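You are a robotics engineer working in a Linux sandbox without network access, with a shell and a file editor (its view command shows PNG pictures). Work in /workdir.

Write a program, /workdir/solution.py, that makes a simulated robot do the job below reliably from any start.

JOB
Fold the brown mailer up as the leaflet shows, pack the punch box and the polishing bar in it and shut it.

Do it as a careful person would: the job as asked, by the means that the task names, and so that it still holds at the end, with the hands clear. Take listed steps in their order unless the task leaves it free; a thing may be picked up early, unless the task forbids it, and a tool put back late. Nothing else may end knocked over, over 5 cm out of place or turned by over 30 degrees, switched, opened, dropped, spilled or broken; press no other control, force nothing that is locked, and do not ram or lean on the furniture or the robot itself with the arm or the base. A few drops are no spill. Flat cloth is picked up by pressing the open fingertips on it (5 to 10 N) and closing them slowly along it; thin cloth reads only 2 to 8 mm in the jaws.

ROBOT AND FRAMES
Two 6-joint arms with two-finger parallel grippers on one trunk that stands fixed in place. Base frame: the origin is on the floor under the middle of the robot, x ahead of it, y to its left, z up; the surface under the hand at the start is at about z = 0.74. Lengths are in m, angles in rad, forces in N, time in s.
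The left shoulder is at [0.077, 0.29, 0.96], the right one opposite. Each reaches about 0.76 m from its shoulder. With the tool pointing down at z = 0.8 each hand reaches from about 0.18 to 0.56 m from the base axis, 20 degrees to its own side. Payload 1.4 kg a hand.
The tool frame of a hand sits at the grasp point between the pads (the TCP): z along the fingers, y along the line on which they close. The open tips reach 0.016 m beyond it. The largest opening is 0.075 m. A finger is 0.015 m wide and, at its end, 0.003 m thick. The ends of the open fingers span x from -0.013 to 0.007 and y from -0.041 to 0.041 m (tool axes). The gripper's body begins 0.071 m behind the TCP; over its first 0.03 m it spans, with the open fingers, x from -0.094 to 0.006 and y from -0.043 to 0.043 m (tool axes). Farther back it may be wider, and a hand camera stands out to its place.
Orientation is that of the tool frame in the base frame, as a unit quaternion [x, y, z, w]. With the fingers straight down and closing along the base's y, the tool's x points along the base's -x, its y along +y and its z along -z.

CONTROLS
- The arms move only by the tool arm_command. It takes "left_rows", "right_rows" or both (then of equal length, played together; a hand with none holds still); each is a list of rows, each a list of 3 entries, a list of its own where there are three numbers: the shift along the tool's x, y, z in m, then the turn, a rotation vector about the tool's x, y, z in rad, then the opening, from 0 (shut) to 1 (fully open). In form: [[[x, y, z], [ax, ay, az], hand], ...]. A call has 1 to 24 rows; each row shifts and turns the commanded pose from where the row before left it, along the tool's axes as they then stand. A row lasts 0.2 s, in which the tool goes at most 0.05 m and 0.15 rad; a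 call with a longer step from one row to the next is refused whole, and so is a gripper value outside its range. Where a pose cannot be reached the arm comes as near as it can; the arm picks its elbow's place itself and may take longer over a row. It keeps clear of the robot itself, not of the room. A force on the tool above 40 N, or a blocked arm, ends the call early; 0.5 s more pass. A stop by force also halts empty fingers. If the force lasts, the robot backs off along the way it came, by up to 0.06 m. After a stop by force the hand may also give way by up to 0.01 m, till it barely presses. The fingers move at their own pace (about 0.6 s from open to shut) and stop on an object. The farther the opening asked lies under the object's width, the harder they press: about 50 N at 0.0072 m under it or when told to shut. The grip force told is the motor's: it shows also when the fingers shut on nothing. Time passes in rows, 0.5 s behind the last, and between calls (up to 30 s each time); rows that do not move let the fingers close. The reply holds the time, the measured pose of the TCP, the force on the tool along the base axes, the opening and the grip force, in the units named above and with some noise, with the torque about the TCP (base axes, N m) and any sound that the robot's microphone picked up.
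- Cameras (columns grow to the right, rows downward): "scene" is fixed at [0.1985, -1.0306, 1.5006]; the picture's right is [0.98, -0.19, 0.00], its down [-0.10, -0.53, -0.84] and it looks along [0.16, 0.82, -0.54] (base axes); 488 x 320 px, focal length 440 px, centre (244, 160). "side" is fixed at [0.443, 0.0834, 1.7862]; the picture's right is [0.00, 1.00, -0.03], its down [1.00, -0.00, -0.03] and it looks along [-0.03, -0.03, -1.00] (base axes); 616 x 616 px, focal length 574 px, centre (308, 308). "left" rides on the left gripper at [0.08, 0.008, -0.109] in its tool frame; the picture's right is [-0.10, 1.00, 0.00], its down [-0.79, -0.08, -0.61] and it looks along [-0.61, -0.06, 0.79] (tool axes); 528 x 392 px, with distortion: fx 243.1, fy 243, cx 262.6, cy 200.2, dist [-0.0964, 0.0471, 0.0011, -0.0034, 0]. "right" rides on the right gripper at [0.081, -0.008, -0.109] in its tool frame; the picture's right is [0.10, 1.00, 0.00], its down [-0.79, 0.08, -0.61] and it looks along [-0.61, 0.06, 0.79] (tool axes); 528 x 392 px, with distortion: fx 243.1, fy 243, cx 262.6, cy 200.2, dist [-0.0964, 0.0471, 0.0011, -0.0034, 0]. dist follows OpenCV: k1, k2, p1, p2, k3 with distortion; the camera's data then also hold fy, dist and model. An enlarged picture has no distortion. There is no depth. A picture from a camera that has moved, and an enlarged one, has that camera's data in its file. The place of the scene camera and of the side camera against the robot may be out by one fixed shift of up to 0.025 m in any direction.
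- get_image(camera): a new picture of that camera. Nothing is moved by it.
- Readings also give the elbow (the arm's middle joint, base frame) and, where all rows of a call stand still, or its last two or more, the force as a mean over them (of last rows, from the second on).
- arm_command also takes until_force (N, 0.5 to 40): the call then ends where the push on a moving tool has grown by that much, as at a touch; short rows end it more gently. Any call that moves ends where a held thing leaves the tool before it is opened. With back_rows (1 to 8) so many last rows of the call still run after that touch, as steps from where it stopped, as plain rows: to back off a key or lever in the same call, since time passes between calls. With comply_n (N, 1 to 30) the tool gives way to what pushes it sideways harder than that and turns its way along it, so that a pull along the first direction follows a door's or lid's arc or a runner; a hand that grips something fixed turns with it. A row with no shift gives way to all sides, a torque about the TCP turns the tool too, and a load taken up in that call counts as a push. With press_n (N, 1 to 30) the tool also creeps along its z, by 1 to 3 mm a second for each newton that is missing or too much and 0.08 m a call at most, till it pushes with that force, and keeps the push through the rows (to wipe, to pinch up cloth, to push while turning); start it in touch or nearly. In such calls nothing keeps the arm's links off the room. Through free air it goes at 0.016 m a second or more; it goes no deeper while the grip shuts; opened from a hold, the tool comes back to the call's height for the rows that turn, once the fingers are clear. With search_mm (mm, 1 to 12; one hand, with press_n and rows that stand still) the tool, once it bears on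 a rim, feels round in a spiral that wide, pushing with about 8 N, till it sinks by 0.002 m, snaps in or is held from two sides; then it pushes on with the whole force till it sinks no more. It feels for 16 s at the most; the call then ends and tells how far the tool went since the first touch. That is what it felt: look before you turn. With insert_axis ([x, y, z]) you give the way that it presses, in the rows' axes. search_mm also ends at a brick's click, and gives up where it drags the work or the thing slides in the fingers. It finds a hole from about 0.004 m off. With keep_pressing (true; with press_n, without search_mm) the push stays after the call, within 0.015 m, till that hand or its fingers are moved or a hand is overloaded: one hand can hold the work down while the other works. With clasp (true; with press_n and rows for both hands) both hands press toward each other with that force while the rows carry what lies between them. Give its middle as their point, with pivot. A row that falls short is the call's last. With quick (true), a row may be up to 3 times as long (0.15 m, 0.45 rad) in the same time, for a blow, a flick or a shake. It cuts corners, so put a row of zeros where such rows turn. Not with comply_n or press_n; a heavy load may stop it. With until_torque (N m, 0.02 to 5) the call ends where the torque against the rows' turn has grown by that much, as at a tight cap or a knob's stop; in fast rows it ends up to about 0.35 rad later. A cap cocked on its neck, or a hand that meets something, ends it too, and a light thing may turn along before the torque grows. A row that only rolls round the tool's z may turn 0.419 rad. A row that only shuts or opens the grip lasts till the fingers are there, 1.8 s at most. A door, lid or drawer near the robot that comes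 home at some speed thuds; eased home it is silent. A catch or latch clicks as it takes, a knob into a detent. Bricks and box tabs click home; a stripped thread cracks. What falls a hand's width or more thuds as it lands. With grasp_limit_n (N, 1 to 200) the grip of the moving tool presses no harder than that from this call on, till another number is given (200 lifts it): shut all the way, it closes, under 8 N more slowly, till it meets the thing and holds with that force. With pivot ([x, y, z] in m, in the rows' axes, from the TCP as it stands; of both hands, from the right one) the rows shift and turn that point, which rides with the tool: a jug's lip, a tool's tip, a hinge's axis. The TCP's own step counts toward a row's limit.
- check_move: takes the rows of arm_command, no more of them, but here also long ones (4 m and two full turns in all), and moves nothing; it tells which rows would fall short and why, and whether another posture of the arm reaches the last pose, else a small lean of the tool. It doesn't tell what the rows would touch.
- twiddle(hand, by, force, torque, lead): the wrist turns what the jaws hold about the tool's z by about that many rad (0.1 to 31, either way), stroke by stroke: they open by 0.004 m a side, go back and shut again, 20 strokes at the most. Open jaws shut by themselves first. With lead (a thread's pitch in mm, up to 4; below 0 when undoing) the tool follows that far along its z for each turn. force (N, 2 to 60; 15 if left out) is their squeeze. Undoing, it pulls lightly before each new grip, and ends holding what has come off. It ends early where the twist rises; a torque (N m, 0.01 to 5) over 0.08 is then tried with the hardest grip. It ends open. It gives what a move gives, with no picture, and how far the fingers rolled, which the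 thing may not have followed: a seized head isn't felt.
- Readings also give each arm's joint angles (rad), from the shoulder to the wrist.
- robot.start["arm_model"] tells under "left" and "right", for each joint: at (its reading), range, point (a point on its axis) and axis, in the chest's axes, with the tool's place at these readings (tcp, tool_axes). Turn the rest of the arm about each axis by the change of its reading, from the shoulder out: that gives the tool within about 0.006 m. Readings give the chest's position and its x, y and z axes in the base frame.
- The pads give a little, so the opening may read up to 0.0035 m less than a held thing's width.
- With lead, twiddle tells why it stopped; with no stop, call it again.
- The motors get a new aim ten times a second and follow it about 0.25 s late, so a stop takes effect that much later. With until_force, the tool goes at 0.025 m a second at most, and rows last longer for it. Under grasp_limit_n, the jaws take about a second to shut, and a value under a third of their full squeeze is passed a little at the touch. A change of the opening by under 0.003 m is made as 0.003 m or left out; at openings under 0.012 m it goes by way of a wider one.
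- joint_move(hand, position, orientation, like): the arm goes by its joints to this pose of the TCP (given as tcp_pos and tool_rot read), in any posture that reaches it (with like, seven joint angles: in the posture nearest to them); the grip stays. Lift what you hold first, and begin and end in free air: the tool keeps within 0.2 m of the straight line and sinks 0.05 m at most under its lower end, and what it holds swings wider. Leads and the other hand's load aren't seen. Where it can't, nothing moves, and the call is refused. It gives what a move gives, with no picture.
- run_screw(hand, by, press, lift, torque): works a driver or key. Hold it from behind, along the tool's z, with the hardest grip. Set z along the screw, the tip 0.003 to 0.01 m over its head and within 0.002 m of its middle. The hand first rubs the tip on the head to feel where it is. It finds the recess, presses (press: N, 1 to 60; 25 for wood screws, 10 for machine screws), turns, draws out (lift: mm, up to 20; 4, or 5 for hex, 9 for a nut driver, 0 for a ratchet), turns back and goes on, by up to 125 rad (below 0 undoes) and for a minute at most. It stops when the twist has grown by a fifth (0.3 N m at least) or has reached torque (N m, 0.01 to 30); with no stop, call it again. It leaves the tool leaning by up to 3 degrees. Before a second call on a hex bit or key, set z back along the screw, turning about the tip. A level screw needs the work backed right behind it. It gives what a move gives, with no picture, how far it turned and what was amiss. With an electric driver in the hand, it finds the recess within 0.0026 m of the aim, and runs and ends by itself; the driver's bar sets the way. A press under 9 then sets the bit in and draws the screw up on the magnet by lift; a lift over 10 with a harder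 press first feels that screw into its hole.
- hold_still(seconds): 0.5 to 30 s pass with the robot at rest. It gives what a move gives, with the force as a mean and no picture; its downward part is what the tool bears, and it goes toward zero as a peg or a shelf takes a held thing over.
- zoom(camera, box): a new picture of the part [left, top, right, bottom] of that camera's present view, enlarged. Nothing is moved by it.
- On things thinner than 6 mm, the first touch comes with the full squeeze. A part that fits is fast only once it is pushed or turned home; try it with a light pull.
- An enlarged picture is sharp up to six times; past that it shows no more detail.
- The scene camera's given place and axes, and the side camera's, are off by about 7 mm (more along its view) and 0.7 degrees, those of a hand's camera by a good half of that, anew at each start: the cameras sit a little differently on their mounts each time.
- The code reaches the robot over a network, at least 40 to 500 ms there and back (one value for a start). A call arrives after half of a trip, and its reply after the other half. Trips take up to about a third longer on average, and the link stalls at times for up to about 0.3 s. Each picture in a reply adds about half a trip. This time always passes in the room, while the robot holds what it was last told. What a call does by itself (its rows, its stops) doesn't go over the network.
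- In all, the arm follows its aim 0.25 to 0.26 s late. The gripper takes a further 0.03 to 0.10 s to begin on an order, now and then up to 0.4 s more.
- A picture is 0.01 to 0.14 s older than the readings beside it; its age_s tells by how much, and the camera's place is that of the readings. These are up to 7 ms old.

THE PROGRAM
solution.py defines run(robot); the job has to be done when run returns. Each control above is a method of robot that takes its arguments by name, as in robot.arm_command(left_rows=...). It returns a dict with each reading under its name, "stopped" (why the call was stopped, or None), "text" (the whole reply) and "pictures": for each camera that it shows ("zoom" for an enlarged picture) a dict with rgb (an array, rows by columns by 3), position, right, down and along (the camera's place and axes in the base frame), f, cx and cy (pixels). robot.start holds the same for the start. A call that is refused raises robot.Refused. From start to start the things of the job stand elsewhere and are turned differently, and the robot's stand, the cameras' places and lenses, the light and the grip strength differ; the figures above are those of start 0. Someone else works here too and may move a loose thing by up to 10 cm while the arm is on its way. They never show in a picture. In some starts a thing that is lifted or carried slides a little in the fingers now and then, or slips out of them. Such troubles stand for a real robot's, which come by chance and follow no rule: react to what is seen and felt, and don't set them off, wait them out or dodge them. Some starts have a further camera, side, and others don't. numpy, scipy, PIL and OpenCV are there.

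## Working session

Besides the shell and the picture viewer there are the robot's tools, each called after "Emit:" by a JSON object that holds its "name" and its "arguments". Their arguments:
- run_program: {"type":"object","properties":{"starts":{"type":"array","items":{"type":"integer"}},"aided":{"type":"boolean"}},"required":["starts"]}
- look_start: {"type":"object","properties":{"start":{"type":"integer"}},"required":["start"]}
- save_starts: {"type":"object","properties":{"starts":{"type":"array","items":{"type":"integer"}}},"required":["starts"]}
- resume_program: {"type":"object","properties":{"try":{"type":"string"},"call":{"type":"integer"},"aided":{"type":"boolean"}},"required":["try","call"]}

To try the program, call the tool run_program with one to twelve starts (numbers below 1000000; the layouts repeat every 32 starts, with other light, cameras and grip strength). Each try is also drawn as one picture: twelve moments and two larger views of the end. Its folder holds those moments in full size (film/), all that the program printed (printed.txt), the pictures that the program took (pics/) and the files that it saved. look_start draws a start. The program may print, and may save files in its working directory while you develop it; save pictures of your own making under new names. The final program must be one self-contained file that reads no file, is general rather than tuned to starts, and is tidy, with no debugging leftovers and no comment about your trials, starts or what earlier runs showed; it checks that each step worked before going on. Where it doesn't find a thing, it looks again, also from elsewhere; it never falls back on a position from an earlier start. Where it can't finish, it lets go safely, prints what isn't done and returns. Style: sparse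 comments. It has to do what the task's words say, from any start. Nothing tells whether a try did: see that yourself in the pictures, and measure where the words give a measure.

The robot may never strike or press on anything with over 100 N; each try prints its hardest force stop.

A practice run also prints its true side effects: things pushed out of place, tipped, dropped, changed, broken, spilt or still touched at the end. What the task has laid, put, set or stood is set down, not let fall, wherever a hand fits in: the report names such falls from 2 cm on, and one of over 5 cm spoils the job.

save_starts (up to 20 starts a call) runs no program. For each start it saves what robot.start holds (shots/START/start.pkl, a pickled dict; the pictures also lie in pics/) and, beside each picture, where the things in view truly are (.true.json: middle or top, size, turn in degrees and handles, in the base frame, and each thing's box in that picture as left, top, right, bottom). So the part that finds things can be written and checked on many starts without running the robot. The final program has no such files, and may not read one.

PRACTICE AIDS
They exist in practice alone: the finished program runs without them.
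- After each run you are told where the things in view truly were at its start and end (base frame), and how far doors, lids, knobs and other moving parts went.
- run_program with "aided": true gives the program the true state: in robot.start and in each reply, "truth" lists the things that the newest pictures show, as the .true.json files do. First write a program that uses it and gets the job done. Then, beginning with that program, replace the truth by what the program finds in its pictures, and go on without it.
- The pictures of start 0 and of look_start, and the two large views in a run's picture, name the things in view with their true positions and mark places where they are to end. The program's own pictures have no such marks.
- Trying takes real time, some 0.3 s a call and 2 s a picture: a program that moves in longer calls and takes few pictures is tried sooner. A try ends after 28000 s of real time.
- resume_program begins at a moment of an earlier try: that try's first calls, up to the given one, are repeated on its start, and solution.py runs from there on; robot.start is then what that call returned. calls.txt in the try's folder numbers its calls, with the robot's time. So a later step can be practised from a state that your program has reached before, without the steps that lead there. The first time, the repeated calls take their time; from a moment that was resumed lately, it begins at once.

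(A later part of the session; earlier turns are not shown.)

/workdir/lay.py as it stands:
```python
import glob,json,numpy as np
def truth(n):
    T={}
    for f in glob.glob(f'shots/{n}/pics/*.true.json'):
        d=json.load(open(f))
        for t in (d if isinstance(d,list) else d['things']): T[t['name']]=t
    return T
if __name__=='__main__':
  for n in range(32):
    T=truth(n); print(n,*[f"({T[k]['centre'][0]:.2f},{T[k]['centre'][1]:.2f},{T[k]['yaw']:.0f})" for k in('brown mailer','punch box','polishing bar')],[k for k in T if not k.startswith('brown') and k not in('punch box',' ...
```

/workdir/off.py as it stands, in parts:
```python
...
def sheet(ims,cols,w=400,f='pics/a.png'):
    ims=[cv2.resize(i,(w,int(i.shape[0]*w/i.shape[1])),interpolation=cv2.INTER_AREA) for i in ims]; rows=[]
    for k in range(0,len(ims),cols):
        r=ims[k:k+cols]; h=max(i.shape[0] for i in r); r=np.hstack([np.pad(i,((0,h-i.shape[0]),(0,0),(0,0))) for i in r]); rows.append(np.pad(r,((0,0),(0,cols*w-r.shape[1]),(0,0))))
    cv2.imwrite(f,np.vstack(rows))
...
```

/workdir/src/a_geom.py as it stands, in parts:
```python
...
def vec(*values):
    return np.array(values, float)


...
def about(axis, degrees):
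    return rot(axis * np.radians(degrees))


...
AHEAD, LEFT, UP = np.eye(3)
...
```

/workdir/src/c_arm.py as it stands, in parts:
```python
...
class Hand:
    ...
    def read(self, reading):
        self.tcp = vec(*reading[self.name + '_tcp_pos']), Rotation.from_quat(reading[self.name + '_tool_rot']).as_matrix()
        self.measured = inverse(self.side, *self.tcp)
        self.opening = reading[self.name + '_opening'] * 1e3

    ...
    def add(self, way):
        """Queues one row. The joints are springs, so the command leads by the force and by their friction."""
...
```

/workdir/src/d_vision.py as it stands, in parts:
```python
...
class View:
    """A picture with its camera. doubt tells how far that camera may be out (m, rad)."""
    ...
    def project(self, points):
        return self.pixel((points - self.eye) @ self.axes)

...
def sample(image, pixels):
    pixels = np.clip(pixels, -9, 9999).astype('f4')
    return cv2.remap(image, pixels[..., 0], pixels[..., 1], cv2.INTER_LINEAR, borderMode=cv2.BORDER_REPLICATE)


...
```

```bash
cd /workdir; python3 lay.py
```

```text
0 (0.44,0.01,-121) (0.47,0.32,-146) (0.35,-0.27,19) []
1 (0.45,-0.02,11) (0.34,0.34,-161) (0.56,-0.21,-111) ['white tray']
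2 (0.41,-0.04,-61) (0.50,0.19,14) (0.47,-0.42,-55) ['white tray', 'battery cover', 'battery cell', 'cell block']
3 (0.55,0.11,133) (0.63,0.29,-179) (0.53,-0.28,-59) ['white tray']
4 (0.43,-0.04,149) (0.49,0.29,-6) (0.58,-0.26,-81) []
5 (0.39,0.10,-166) (0.50,0.29,179) (0.27,-0.24,76) ['battery cover', 'battery cell']
6 (0.35,-0.05,-134) (0.28,0.16,22) (0.33,-0.35,156) []
7 (0.41,0.09,-171) (0.44,0.38,0) (0.49,-0.24,-50) []
8 (0.41,0.07,-97) (0.42,0.36,125) (0.43,-0.29,-141) []
9 (0.45,-0.01,-111) (0.44,0.36,62) (0.62,-0.19,4) ['battery cover', 'white tray', 'battery cell', 'cell block']
10 (0.41,-0.04,-49) (0.35,0.27,-157) (0.32,-0.34,123) []
11 (0.49,-0.10,30) (0.47,0.25,44) (0.50,-0.39,42) ['white tray']
12 (0.51,0.18,-173) (0.52,0.36,-102) (0.43,-0.17,123) ['battery cover']
13 (0.44,0.07,52) (0.51,0.34,-148) (0.37,-0.19,99) ['battery cover']
14 (0.45,-0.08,-109) (0.50,0.28,-52) (0.46,-0.39,148) ['battery cover', 'white tray', 'battery cell', 'cell block']
15 (0.43,0.01,-82) (0.43,0.32,-140) (0.53,-0.29,-51) []
16 (0.47,0.01,-126) (0.52,0.25,177) (0.51,-0.38,-110) []
17 (0.46,0.03,-68) (0.43,0.30,-24) (0.57,-0.36,110) []
18 (0.40,0.05,-77) (0.45,0.42,173) (0.35,-0.28,-74) []
19 (0.45,-0.12,-43) (0.38,0.14,132) (0.40,-0.36,-95) []
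20 (0.47,-0.21,10) (0.41,0.25,5) (0.43,-0.44,-121) ['white tray']
21 (0.42,-0.01,149) (0.36,0.24,-128) (0.34,-0.31,11) []
22 (0.41,-0.10,-102) (0.61,0.18,-27) (0.54,-0.33,105) ['battery cover']
23 (0.35,-0.11,118) (0.31,0.32,-155) (0.29,-0.31,-124) []
24 (0.43,0.04,-73) (0.63,0.30,-88) (0.45,-0.24,-76) ['white tray', 'battery cover', 'battery cell', 'cell block']
25 (0.45,-0.07,-134) (0.40,0.12,-49) (0.41,-0.36,-78) ['battery cover', 'battery cell']
26 (0.39,-0.12,-106) (0.37,0.16,-42) (0.30,-0.41,-90) []
27 (0.42,0.11,-111) (0.50,0.37,-33) (0.53,-0.17,124) ['white tray']
28 (0.46,0.03,156) (0.44,0.28,172) (0.46,-0.30,-50) ['battery cover']
29 (0.43,0.00,-76) (0.50,0.27,63) (0.64,-0.24,7) ['battery cover', 'white tray', 'battery cell', 'cell block']
30 (0.40,0.13,-111) (0.45,0.42,91) (0.40,-0.26,54) []
31 (0.40,0.04,-93) (0.51,0.28,7) (0.36,-0.22,-171) ['battery cover', 'white tray', 'battery cell', 'cell block']
```

```bash
cd /workdir; ls runs | tail -8; grep -h "shut" runs/0{26,28,34,60}*/printed.txt | head; cat > t.py <<'E'
exec(open('off.py').read())
import json
ims=[];S=set()
for n in list(range(0,36))+[100,101,102,103]:
    st=pickle.load(open(f'shots/{n}/start.pkl','rb')); T={}
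    for f in glob.glob(f'shots/{n}/pics/*.true.json'):
        d=json.load(open(f))
        for t in (d if isinstance(d,list) else d['things']): T[t['name']]=t
    for k in('punch box','polishing bar'):
        t=T[k]; S.add((k,tuple(t['size'])))
        if n%4==0:
          for c in('side','scene'):
            v=View(st['pictures'][c]); g=np.stack(np.meshgrid(np.arange(-.045,.045,.0008),np.arange(-.08,.08,.0008),indexing='ij'),-1)[...,::-1]
            P=np.dstack([g,np.zeros(g.shape[:2])])@about(UP,t['yaw']).T+vec(*t['centre'][:2],.757)
            ims.append(sample(v.rgb,v.project(P))[...,::-1].astype('u1'))
print(S); print(T['punch box']); print([k for k in T if 'mailer' not in k]); sheet(ims,8,190)
E
python3 t.py
```

```text
060_start15
061_start15
062_start1
062_start12
062_start20
062_start23
062_start3
062_start6
#26 shut box 446,-17,2 tilt8 z13 front=21 back=3 lid=6 |r [-32 -68 34] e[-1 2 2] F[-0.1 -0.5 -0.3] o2
#35 shut box 447,-18,1 front=54 lid=13 |r [-25 -61 21] e[4 2 1] F[0.2 0.4 -1.2] o2
#46 shut box 437,39,-27 tuck=14 |l [25 208 30] e[-1 -3 3] F[0.7 0.1 -1.3] o2
#195 shut box 424,0,-83 |r [17 50 181] e[-1 -1 -1] F[-0.3 0.3 -0.3] o2
{('punch box', (0.105, 0.036, 0.017)), ('polishing bar', (0.095, 0.036, 0.017))}
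{'name': 'punch box', 'centre': [0.44, 0.376, 0.748], 'size': [0.105, 0.036, 0.017], 'yaw': 0.0, 'tilt': 0, 'foot_top_z': [0.74, 0.757], 'box': [203, 192, 216, 237]}
['punch box', 'polishing bar', 'white tray', 'battery cover', 'battery cell']
```

View /workdir/pics/a.png

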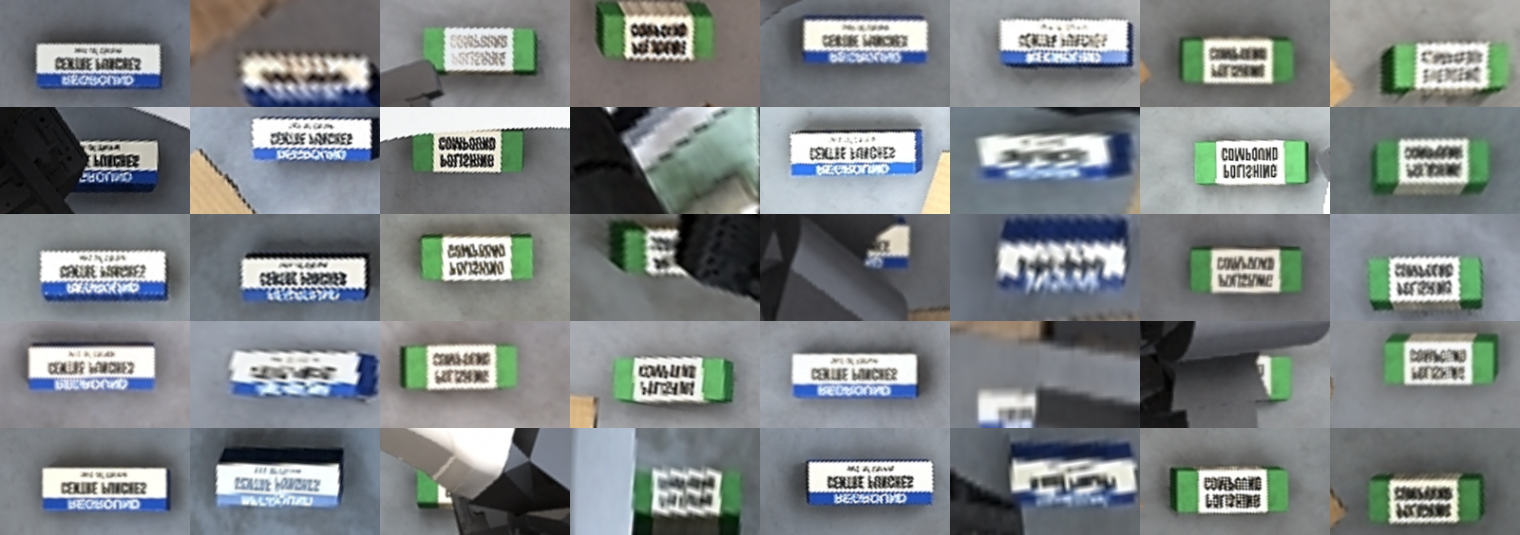

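```bash
cd /workdir; ls runs/060_start15 old; for r in 052 053 058 060 061; do echo "== $r"; f=$(ls runs/${r}_start15/*.py 2>/dev/null | head -1); [ -n "$f" ] && sed -n '/^def main/,$p' $f | cut -c1-420; done; for r in 052 060 061; do cut -c1-170 runs/${r}_start15/printed.txt; done
```

```text
old:
box.py
e1.py
e2.py
e3.py
e4.py
e5.py
e6.py
e7.py
lib.py
tb.py

runs/060_start15:
calls.txt
film
film.png
log.pkl
pics
printed.txt
solution.py
== 052
def main(b):
    b.n+=1; B=seen(b,R_).to((.437,0,-86),back=90,lid=0); seat(b,B); lock(b,B); drop_lid(b,B,L); b.n-=1
    for h in(L,):
        B=look(b,h); B=side(b,B); seat(b,B); lock(b,B)
== 053
def main(b):
    B=seen(b,L).to(back=89,lid=0); B=present(b,B); pack(b,B,'punch box',0); park(b,L); drop_lid(b,B,R_)
    B=look(b,R_); B=take_lid(b,B,L,0); B=present(b,B); pack(b,B,'polishing bar',17); park(b,R_); B=present(b,B,(.425,0,-83)); tuck(b,B); B=B.to(tuck=92); wing(b,B,1)
    b.run(L,back_off(b,L,.08,.45)); B=B.to(wing=172).to(h=L); wing(b,B,0); B=B.to(wing=92,tuck=92 if DRY else seen(b,L)['tuck']); close_lid(b,B); b.pic("side"); b.pic('scene')
== 058
def main(b):
    B=seen(b,R_).to(back=89,lid=0); tuck(b,B); B=B.to(tuck=55) if DRY else look_(b,R_).to(lid=0); wing(b,B); B=take_tuck(b,B.to(wing=92))
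    b.play(**{L:back_off(b,L,.08,.45),R_:b.line(R_,W(F=-7*UP))}); show(b,'swapped',R_); B=B.to(h=L); wing(b,B)
    b.run(R_,back_off(b,R_,.045,.45)+b.line(R_,b.nom[R_][0]+B.D(-.14,0,.03))); B=B.to(wing=92,lid=9) if DRY else look_(b,L); close_lid(b,B); b.pic("side"); b.pic('scene')
def look_(b,h): show(b,'alone'); return seen(b,h)
== 060
def main(b):
    B=seen(b,R_).to(back=89,lid=0); wing(b,B); B=tuck(b,B.to(wing=92))
    b.play(**{L:back_off(b,L,.08,.45),R_:b.line(R_,W(F=-7*UP))}); show(b,'swapped',R_); B=B.to(h=L); wing(b,B)
    b.run(R_,back_off(b,R_,.05,.45)+b.line(R_,b.nom[R_][0]+B.D(-.14,0,.03))); B=B.to(wing=92,lid=9) if DRY else look_(b,L); close_lid(b,B); b.pic("side"); b.pic('scene')
def look_(b,h): show(b,'alone'); return seen(b,h)
== 061
def main(b):
    B=seen(b,R_); h=R_; R=aim(h,80,42); P=lambda l:B.to(lid=l).P(42,178,-1.5,'lid')-corner(R,UP)
    b.run(h,b.swing(h,P(60)+B.D(.05,0,.05),R,0)+b.line(h,P(62)+UP*.01)+b.line(h,W(P(70)),W(P(72),F=-2.5*UP),v=.006)); show(b,'on',h,L)
    b.run(L,back_off(b,L,.08,.62)); show(b,'off',h)
    b.go(h,W(P(82),F=-4*UP),W(P(91),F=-5*UP),W(F=-9*UP),v=.006); show(b,'down',h); b.wait(20); b.run(h,rise(b,h)); show(b,'free'); b.wait(10); show(b,'later'); b.pic('scene')
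#115 open box 437,1,-85 front=80 back=83 lid=7 fearL=95 bearL=91 fearR=89 bearR=89 outerR=90 topR=70 innerR=108 |r [74 1 22] e[-2 2 5] F[-0.4 2 -3.8] o20
    89.7 69.8 108.5 0.1 0.0205
#116 light box 437,1,-85 innerR=111 |r [74 0 22] e[-1 2 5] F[-0.5 2.1 -4.1] o9
    90.0 69.0 111.0 8.9 0.0091
#117 pushed box 437,1,-85 topR=78 innerR=102 |r [77 -3 2] e[1 -1 -12] F[1 3 -17.8] o9
    89.6 77.8 102.5 9.4 0.0091
#119 open box 435,1,-86 |r [74 5 18] e[-1 3 1] F[0.1 0.3 -0.9] o20
    89.6 76.5 102.6 0.0 0.0201
#120 light box 435,1,-86 |r [74 4 18] e[-1 2 1] F[0 0.5 -1 ] o9
    89.7 76.7 103.6 31.5 0.0087
#121 pushed box 435,1,-86 |r [76 1 14] e[1 -0 -0] F[-0.4 7.9 -25.7] o9
    89.7 77.0 103.3 32.1 0.0087
#123 open box 435,1,-85 topR=76 |r [74 4 21] e[-1 3 4] F[-0.4 1.6 -3 ] o20
    89.6 76.2 102.9 0.0 0.0205
#124 light box 435,1,-85 |r [75 3 21] e[-1 3 4] F[-0.5 1.7 -3.2] o9
    89.7 76.4 103.9 33.6 0.0087
#125 pushed box 435,1,-85 |r [76 1 16] e[0 -0 2] F[-0.5 8.8 -27.2] o9
    89.7 76.6 103.7 33.1 0.0087
#127 open box 435,1,-85 |r [76 2 14] e[0 1 0] F[-0.3 0.7 -1.3] o30
    89.6 75.8 103.3 0.0 0.0296
EXTRA {'heard': 'click'}
#129 press box 435,1,-85 topR=82 innerR=97 |r [74 -4 59] e[1 -4 -5] F[0.3 6 -25 ] o0
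#130 locked box 435,1,-85 tilt2 z2 back=88 lid=3
#133 look box 434,-1,-86 front=88 lid=11
#134 lid box 433,-1,-86 tilt1 z1 |r [55 43 103] e[-1 -1 1] F[-0.7 0.6 -0.5] o2
#136 tilt box 437,0,-94 tilt13 z12 lid=14 |r [56 17 121] e[-0 -2 -2] F[-0 0.2 0.4] o2
#137 under box 437,-1,-94 tilt13 z12 |l [-191 26 4] e[0 -1 -2] F[0.2 0.1 0.3] o0
#139 down box 436,0,-94 tilt3 z3 lid=6 outerL=8 topL=6 innerL=6 |l [-188 27 21] e[0 -1 0] F[0.8 0.1 0.4] o0 |r [57 49 99] e[2 -1 -3] F[0.7 -3 -9.1] o2
#140 up box 435,-1,-93 tilt3 z3 outerL=87 |l [-78 10 103] e[4 -3 -1] F[0.9 0.3 -0.7] o0 |r [57 48 99] e[2 -2 -3] F[0.7 -3 -9.2] o2
#141 open box 435,-1,-93 tilt3 z3 outerL=90 topL=9 innerL=8 |l [-93 11 87] e[5 -2 3] F[1.5 0.9 -1.3] o60
#142 over box 435,-1,-93 tilt1 z1 lid=2 topL=98 innerL=12 |l [-70 4 33] e[-6 -7 -10] F[1.1 1.9 -5.5] o64 |r [57 47 99] e[2 -3 -3] F[0.3 -2.7 -9.5] o2
#143 down box 436,0,-94 fearL=93 innerL=51 |l [-75 6 28] e[-10 -4 -6] F[-1.9 -0 -1.8] o38 |r [57 46 100] e[2 -4 -3] F[0.5 -2.7 -9.5] o2
#144 near box 436,0,-94 innerL=56 |l [-69 6 29] e[-2 2 4] F[-0 1.2 -3.2] o25
    89.6 98.5 55.9 1.7 0.0251
#145 squeezed box 436,0,-94 topL=82 innerL=84 |l [-72 6 28] e[2 2 6] F[0.2 1.6 -3.4] o17
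    90.4 81.5 84.1 30.2 0.0171
#146 open box 436,0,-94 fearL=89 bearL=89 topL=89 innerL=75 |l [-72 8 25] e[3 4 8] F[0.1 2 -4.4] o20
    88.9 89.3 74.8 1.2 0.0201
#147 light box 436,0,-94 topL=69 innerL=111 |l [-76 7 25] e[-1 3 8] F[0.7 2.3 -5.1] o9
    90.0 69.4 110.7 22.3 0.0087
EXTRA {'heard': 'click'}
#148 pushed box 436,0,-94 lid=1 topL=82 innerL=99 |l [-78 5 16] e[-3 1 2] F[0.5 8.1 -26.9] o9
    90.0 81.6 98.8 23.7 0.0091
#150 open box 436,0,-94 innerL=97 |l [-76 6 17] e[-2 2 3] F[0.7 1.2 -3.4] o30
    89.6 82.0 97.2 0.1 0.03
#152 press box 436,0,-94 topL=95 innerL=84 |l [-74 -0 59] e[-2 -4 -6] F[-0.3 5.7 -24.5] o0
#153 locked box 436,0,-94 
  wing 28 44 true 37 er-1 F3.3 0.0
  wing 61 58 true 50 er-2 F2.1 0.1
  wing 75 73 true 66 er-0 F2.3 0.2
  wing 90 92 true 88 er1 F2.5 0.2
  wing 105 103 true 101 er-1 F2.2 0.1
#191 squeezed box 424,0,-83 front=90 back=90 fearL=89 bearL=89 outerL=90 topL=94 innerL=85 fearR=89 bearR=89 outerR=90 topR=83 innerR=96 wingR=160 |r [43 44 97] e[4 -2 -1
#194 out box 424,0,-83 wingR=91
#195 shut box 424,0,-83 |r [17 50 181] e[-1 -1 -1] F[-0.3 0.3 -0.3] o2
#196 bent box 424,0,-83 tuck=72 |r [18 20 162] e[0 1 2] F[0.3 -0.6 0.6] o2 |l [-58 44 98] e[-2 -3 -4] F[-0.2 -2.4 -10.1] o2
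#197 open box 424,0,-83 tuck=70 |r [20 10 151] e[-0 0 1] F[1 -2.3 -1.2] o33
  tuck 87 82 true 82 er-0 F6.2 0.0
  tuck 99 95 true 98 er-1 F6.4 0.1
  tuck 112 110 true 117 er-3 F6.6 0.2
  tuck 124 123 true 132 er-4 F6.7 0.3
#202 waited box 424,0,-83 tuck=132 |r [23 15 119] e[3 3 3] F[-0.9 1.9 -3.7] o33
#203 eased box 424,0,-83 lid=-2 tuck=74 |r [18 13 157] e[-2 -0 1] F[0 -0 0] o32
#205 held box 424,0,-83 tuck=66 |r [18 31 161] e[-0 0 2] F[0 -0.2 0.3] o2
#206 swapped box 424,-1,-83 |r [17 29 158] e[-0 -1 -2] F[0.2 -0.4 -6.5] o2
  wing 28 34 true 23 er-1 F3.3 0.0
  wing 51 51 true 44 er2 F2.9 0.2
  wing 68 65 true 59 er-1 F2.9 -0.0
  wing 82 81 true 78 er-3 F3.2 0.1
  wing 98 99 true 99 er1 F3.3 0.2
  wing 105 107 true 108 er-0 F3.2 0.1
#214 squeezed box 424,-1,-83 lid=0 wingL=160 |l [-42 42 98] e[-2 -4 -1] F[2.1 0.9 -1.5] o14
#217 out box 424,-1,-83 wingL=92
#218 alone box 424,-1,-83 lid=7
#220 pushed box 424,-1,-83 lid=23 tuck=94 |l [-22 9 129] e[-2 -3 -3] F[0.5 0.5 -2.3] o52
#221 vee box 424,-1,-83 lid=29 tuck=113 |l [-22 1 118] e[-2 -8 -2] F[1 1.2 -3.6] o36
#222 vee box 424,-1,-83 lid=43 tuck=120 |l [-22 -14 104] e[-2 -6 -5] F[0.2 0.6 -3.3] o33
#223 vee box 424,-1,-83 lid=57 |l [-23 -23 87] e[-2 -5 -4] F[2 1.5 -5 ] o33
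#224 in box 425,-1,-83 lid=72 |l [-24 -24 70] e[-3 -3 -6] F[1.1 0.8 -4.5] o36
#225 let go box 426,-1,-83 lid=68 tuck=109 |l [-23 -22 73] e[-2 -0 -3] F[0.7 0.7 -1 ] o53
#226 off box 426,-1,-83 lid=39 tuck=74 |l [-41 -22 147] e[-0 -1 1] F[-1 -0.7 0.8] o53
#227 down box 434,-7,-84 front=91 lid=86 tuck=49 |l [-6 -31 64] e[-0 1 1] F[0.3 0.1 -10.6] o0
#229 free box 434,-7,-84 lid=53 tuck=59
#230 later box 434,-7,-84 
#225 on box 426,-1,-84 front=90 back=91 lid=75 tuck=112 fearL=89 bearL=89 outerL=90 topL=94 innerL=85 wingL=92 fearR=89 bearR=89 outerR=90 topR=82 innerR=97 wingR=91 |r [
#226 off box 423,0,-86 tuck=102 |r [40 -19 83] e[1 -2 -2] F[-0.7 0.3 -2.6] o0
#227 down box 423,0,-86 lid=92 tuck=88 |r [43 -21 60] e[4 -1 -2] F[-1.5 0.3 -9.8] o0
#229 free box 423,0,-86 
#230 later box 423,0,-86 
```

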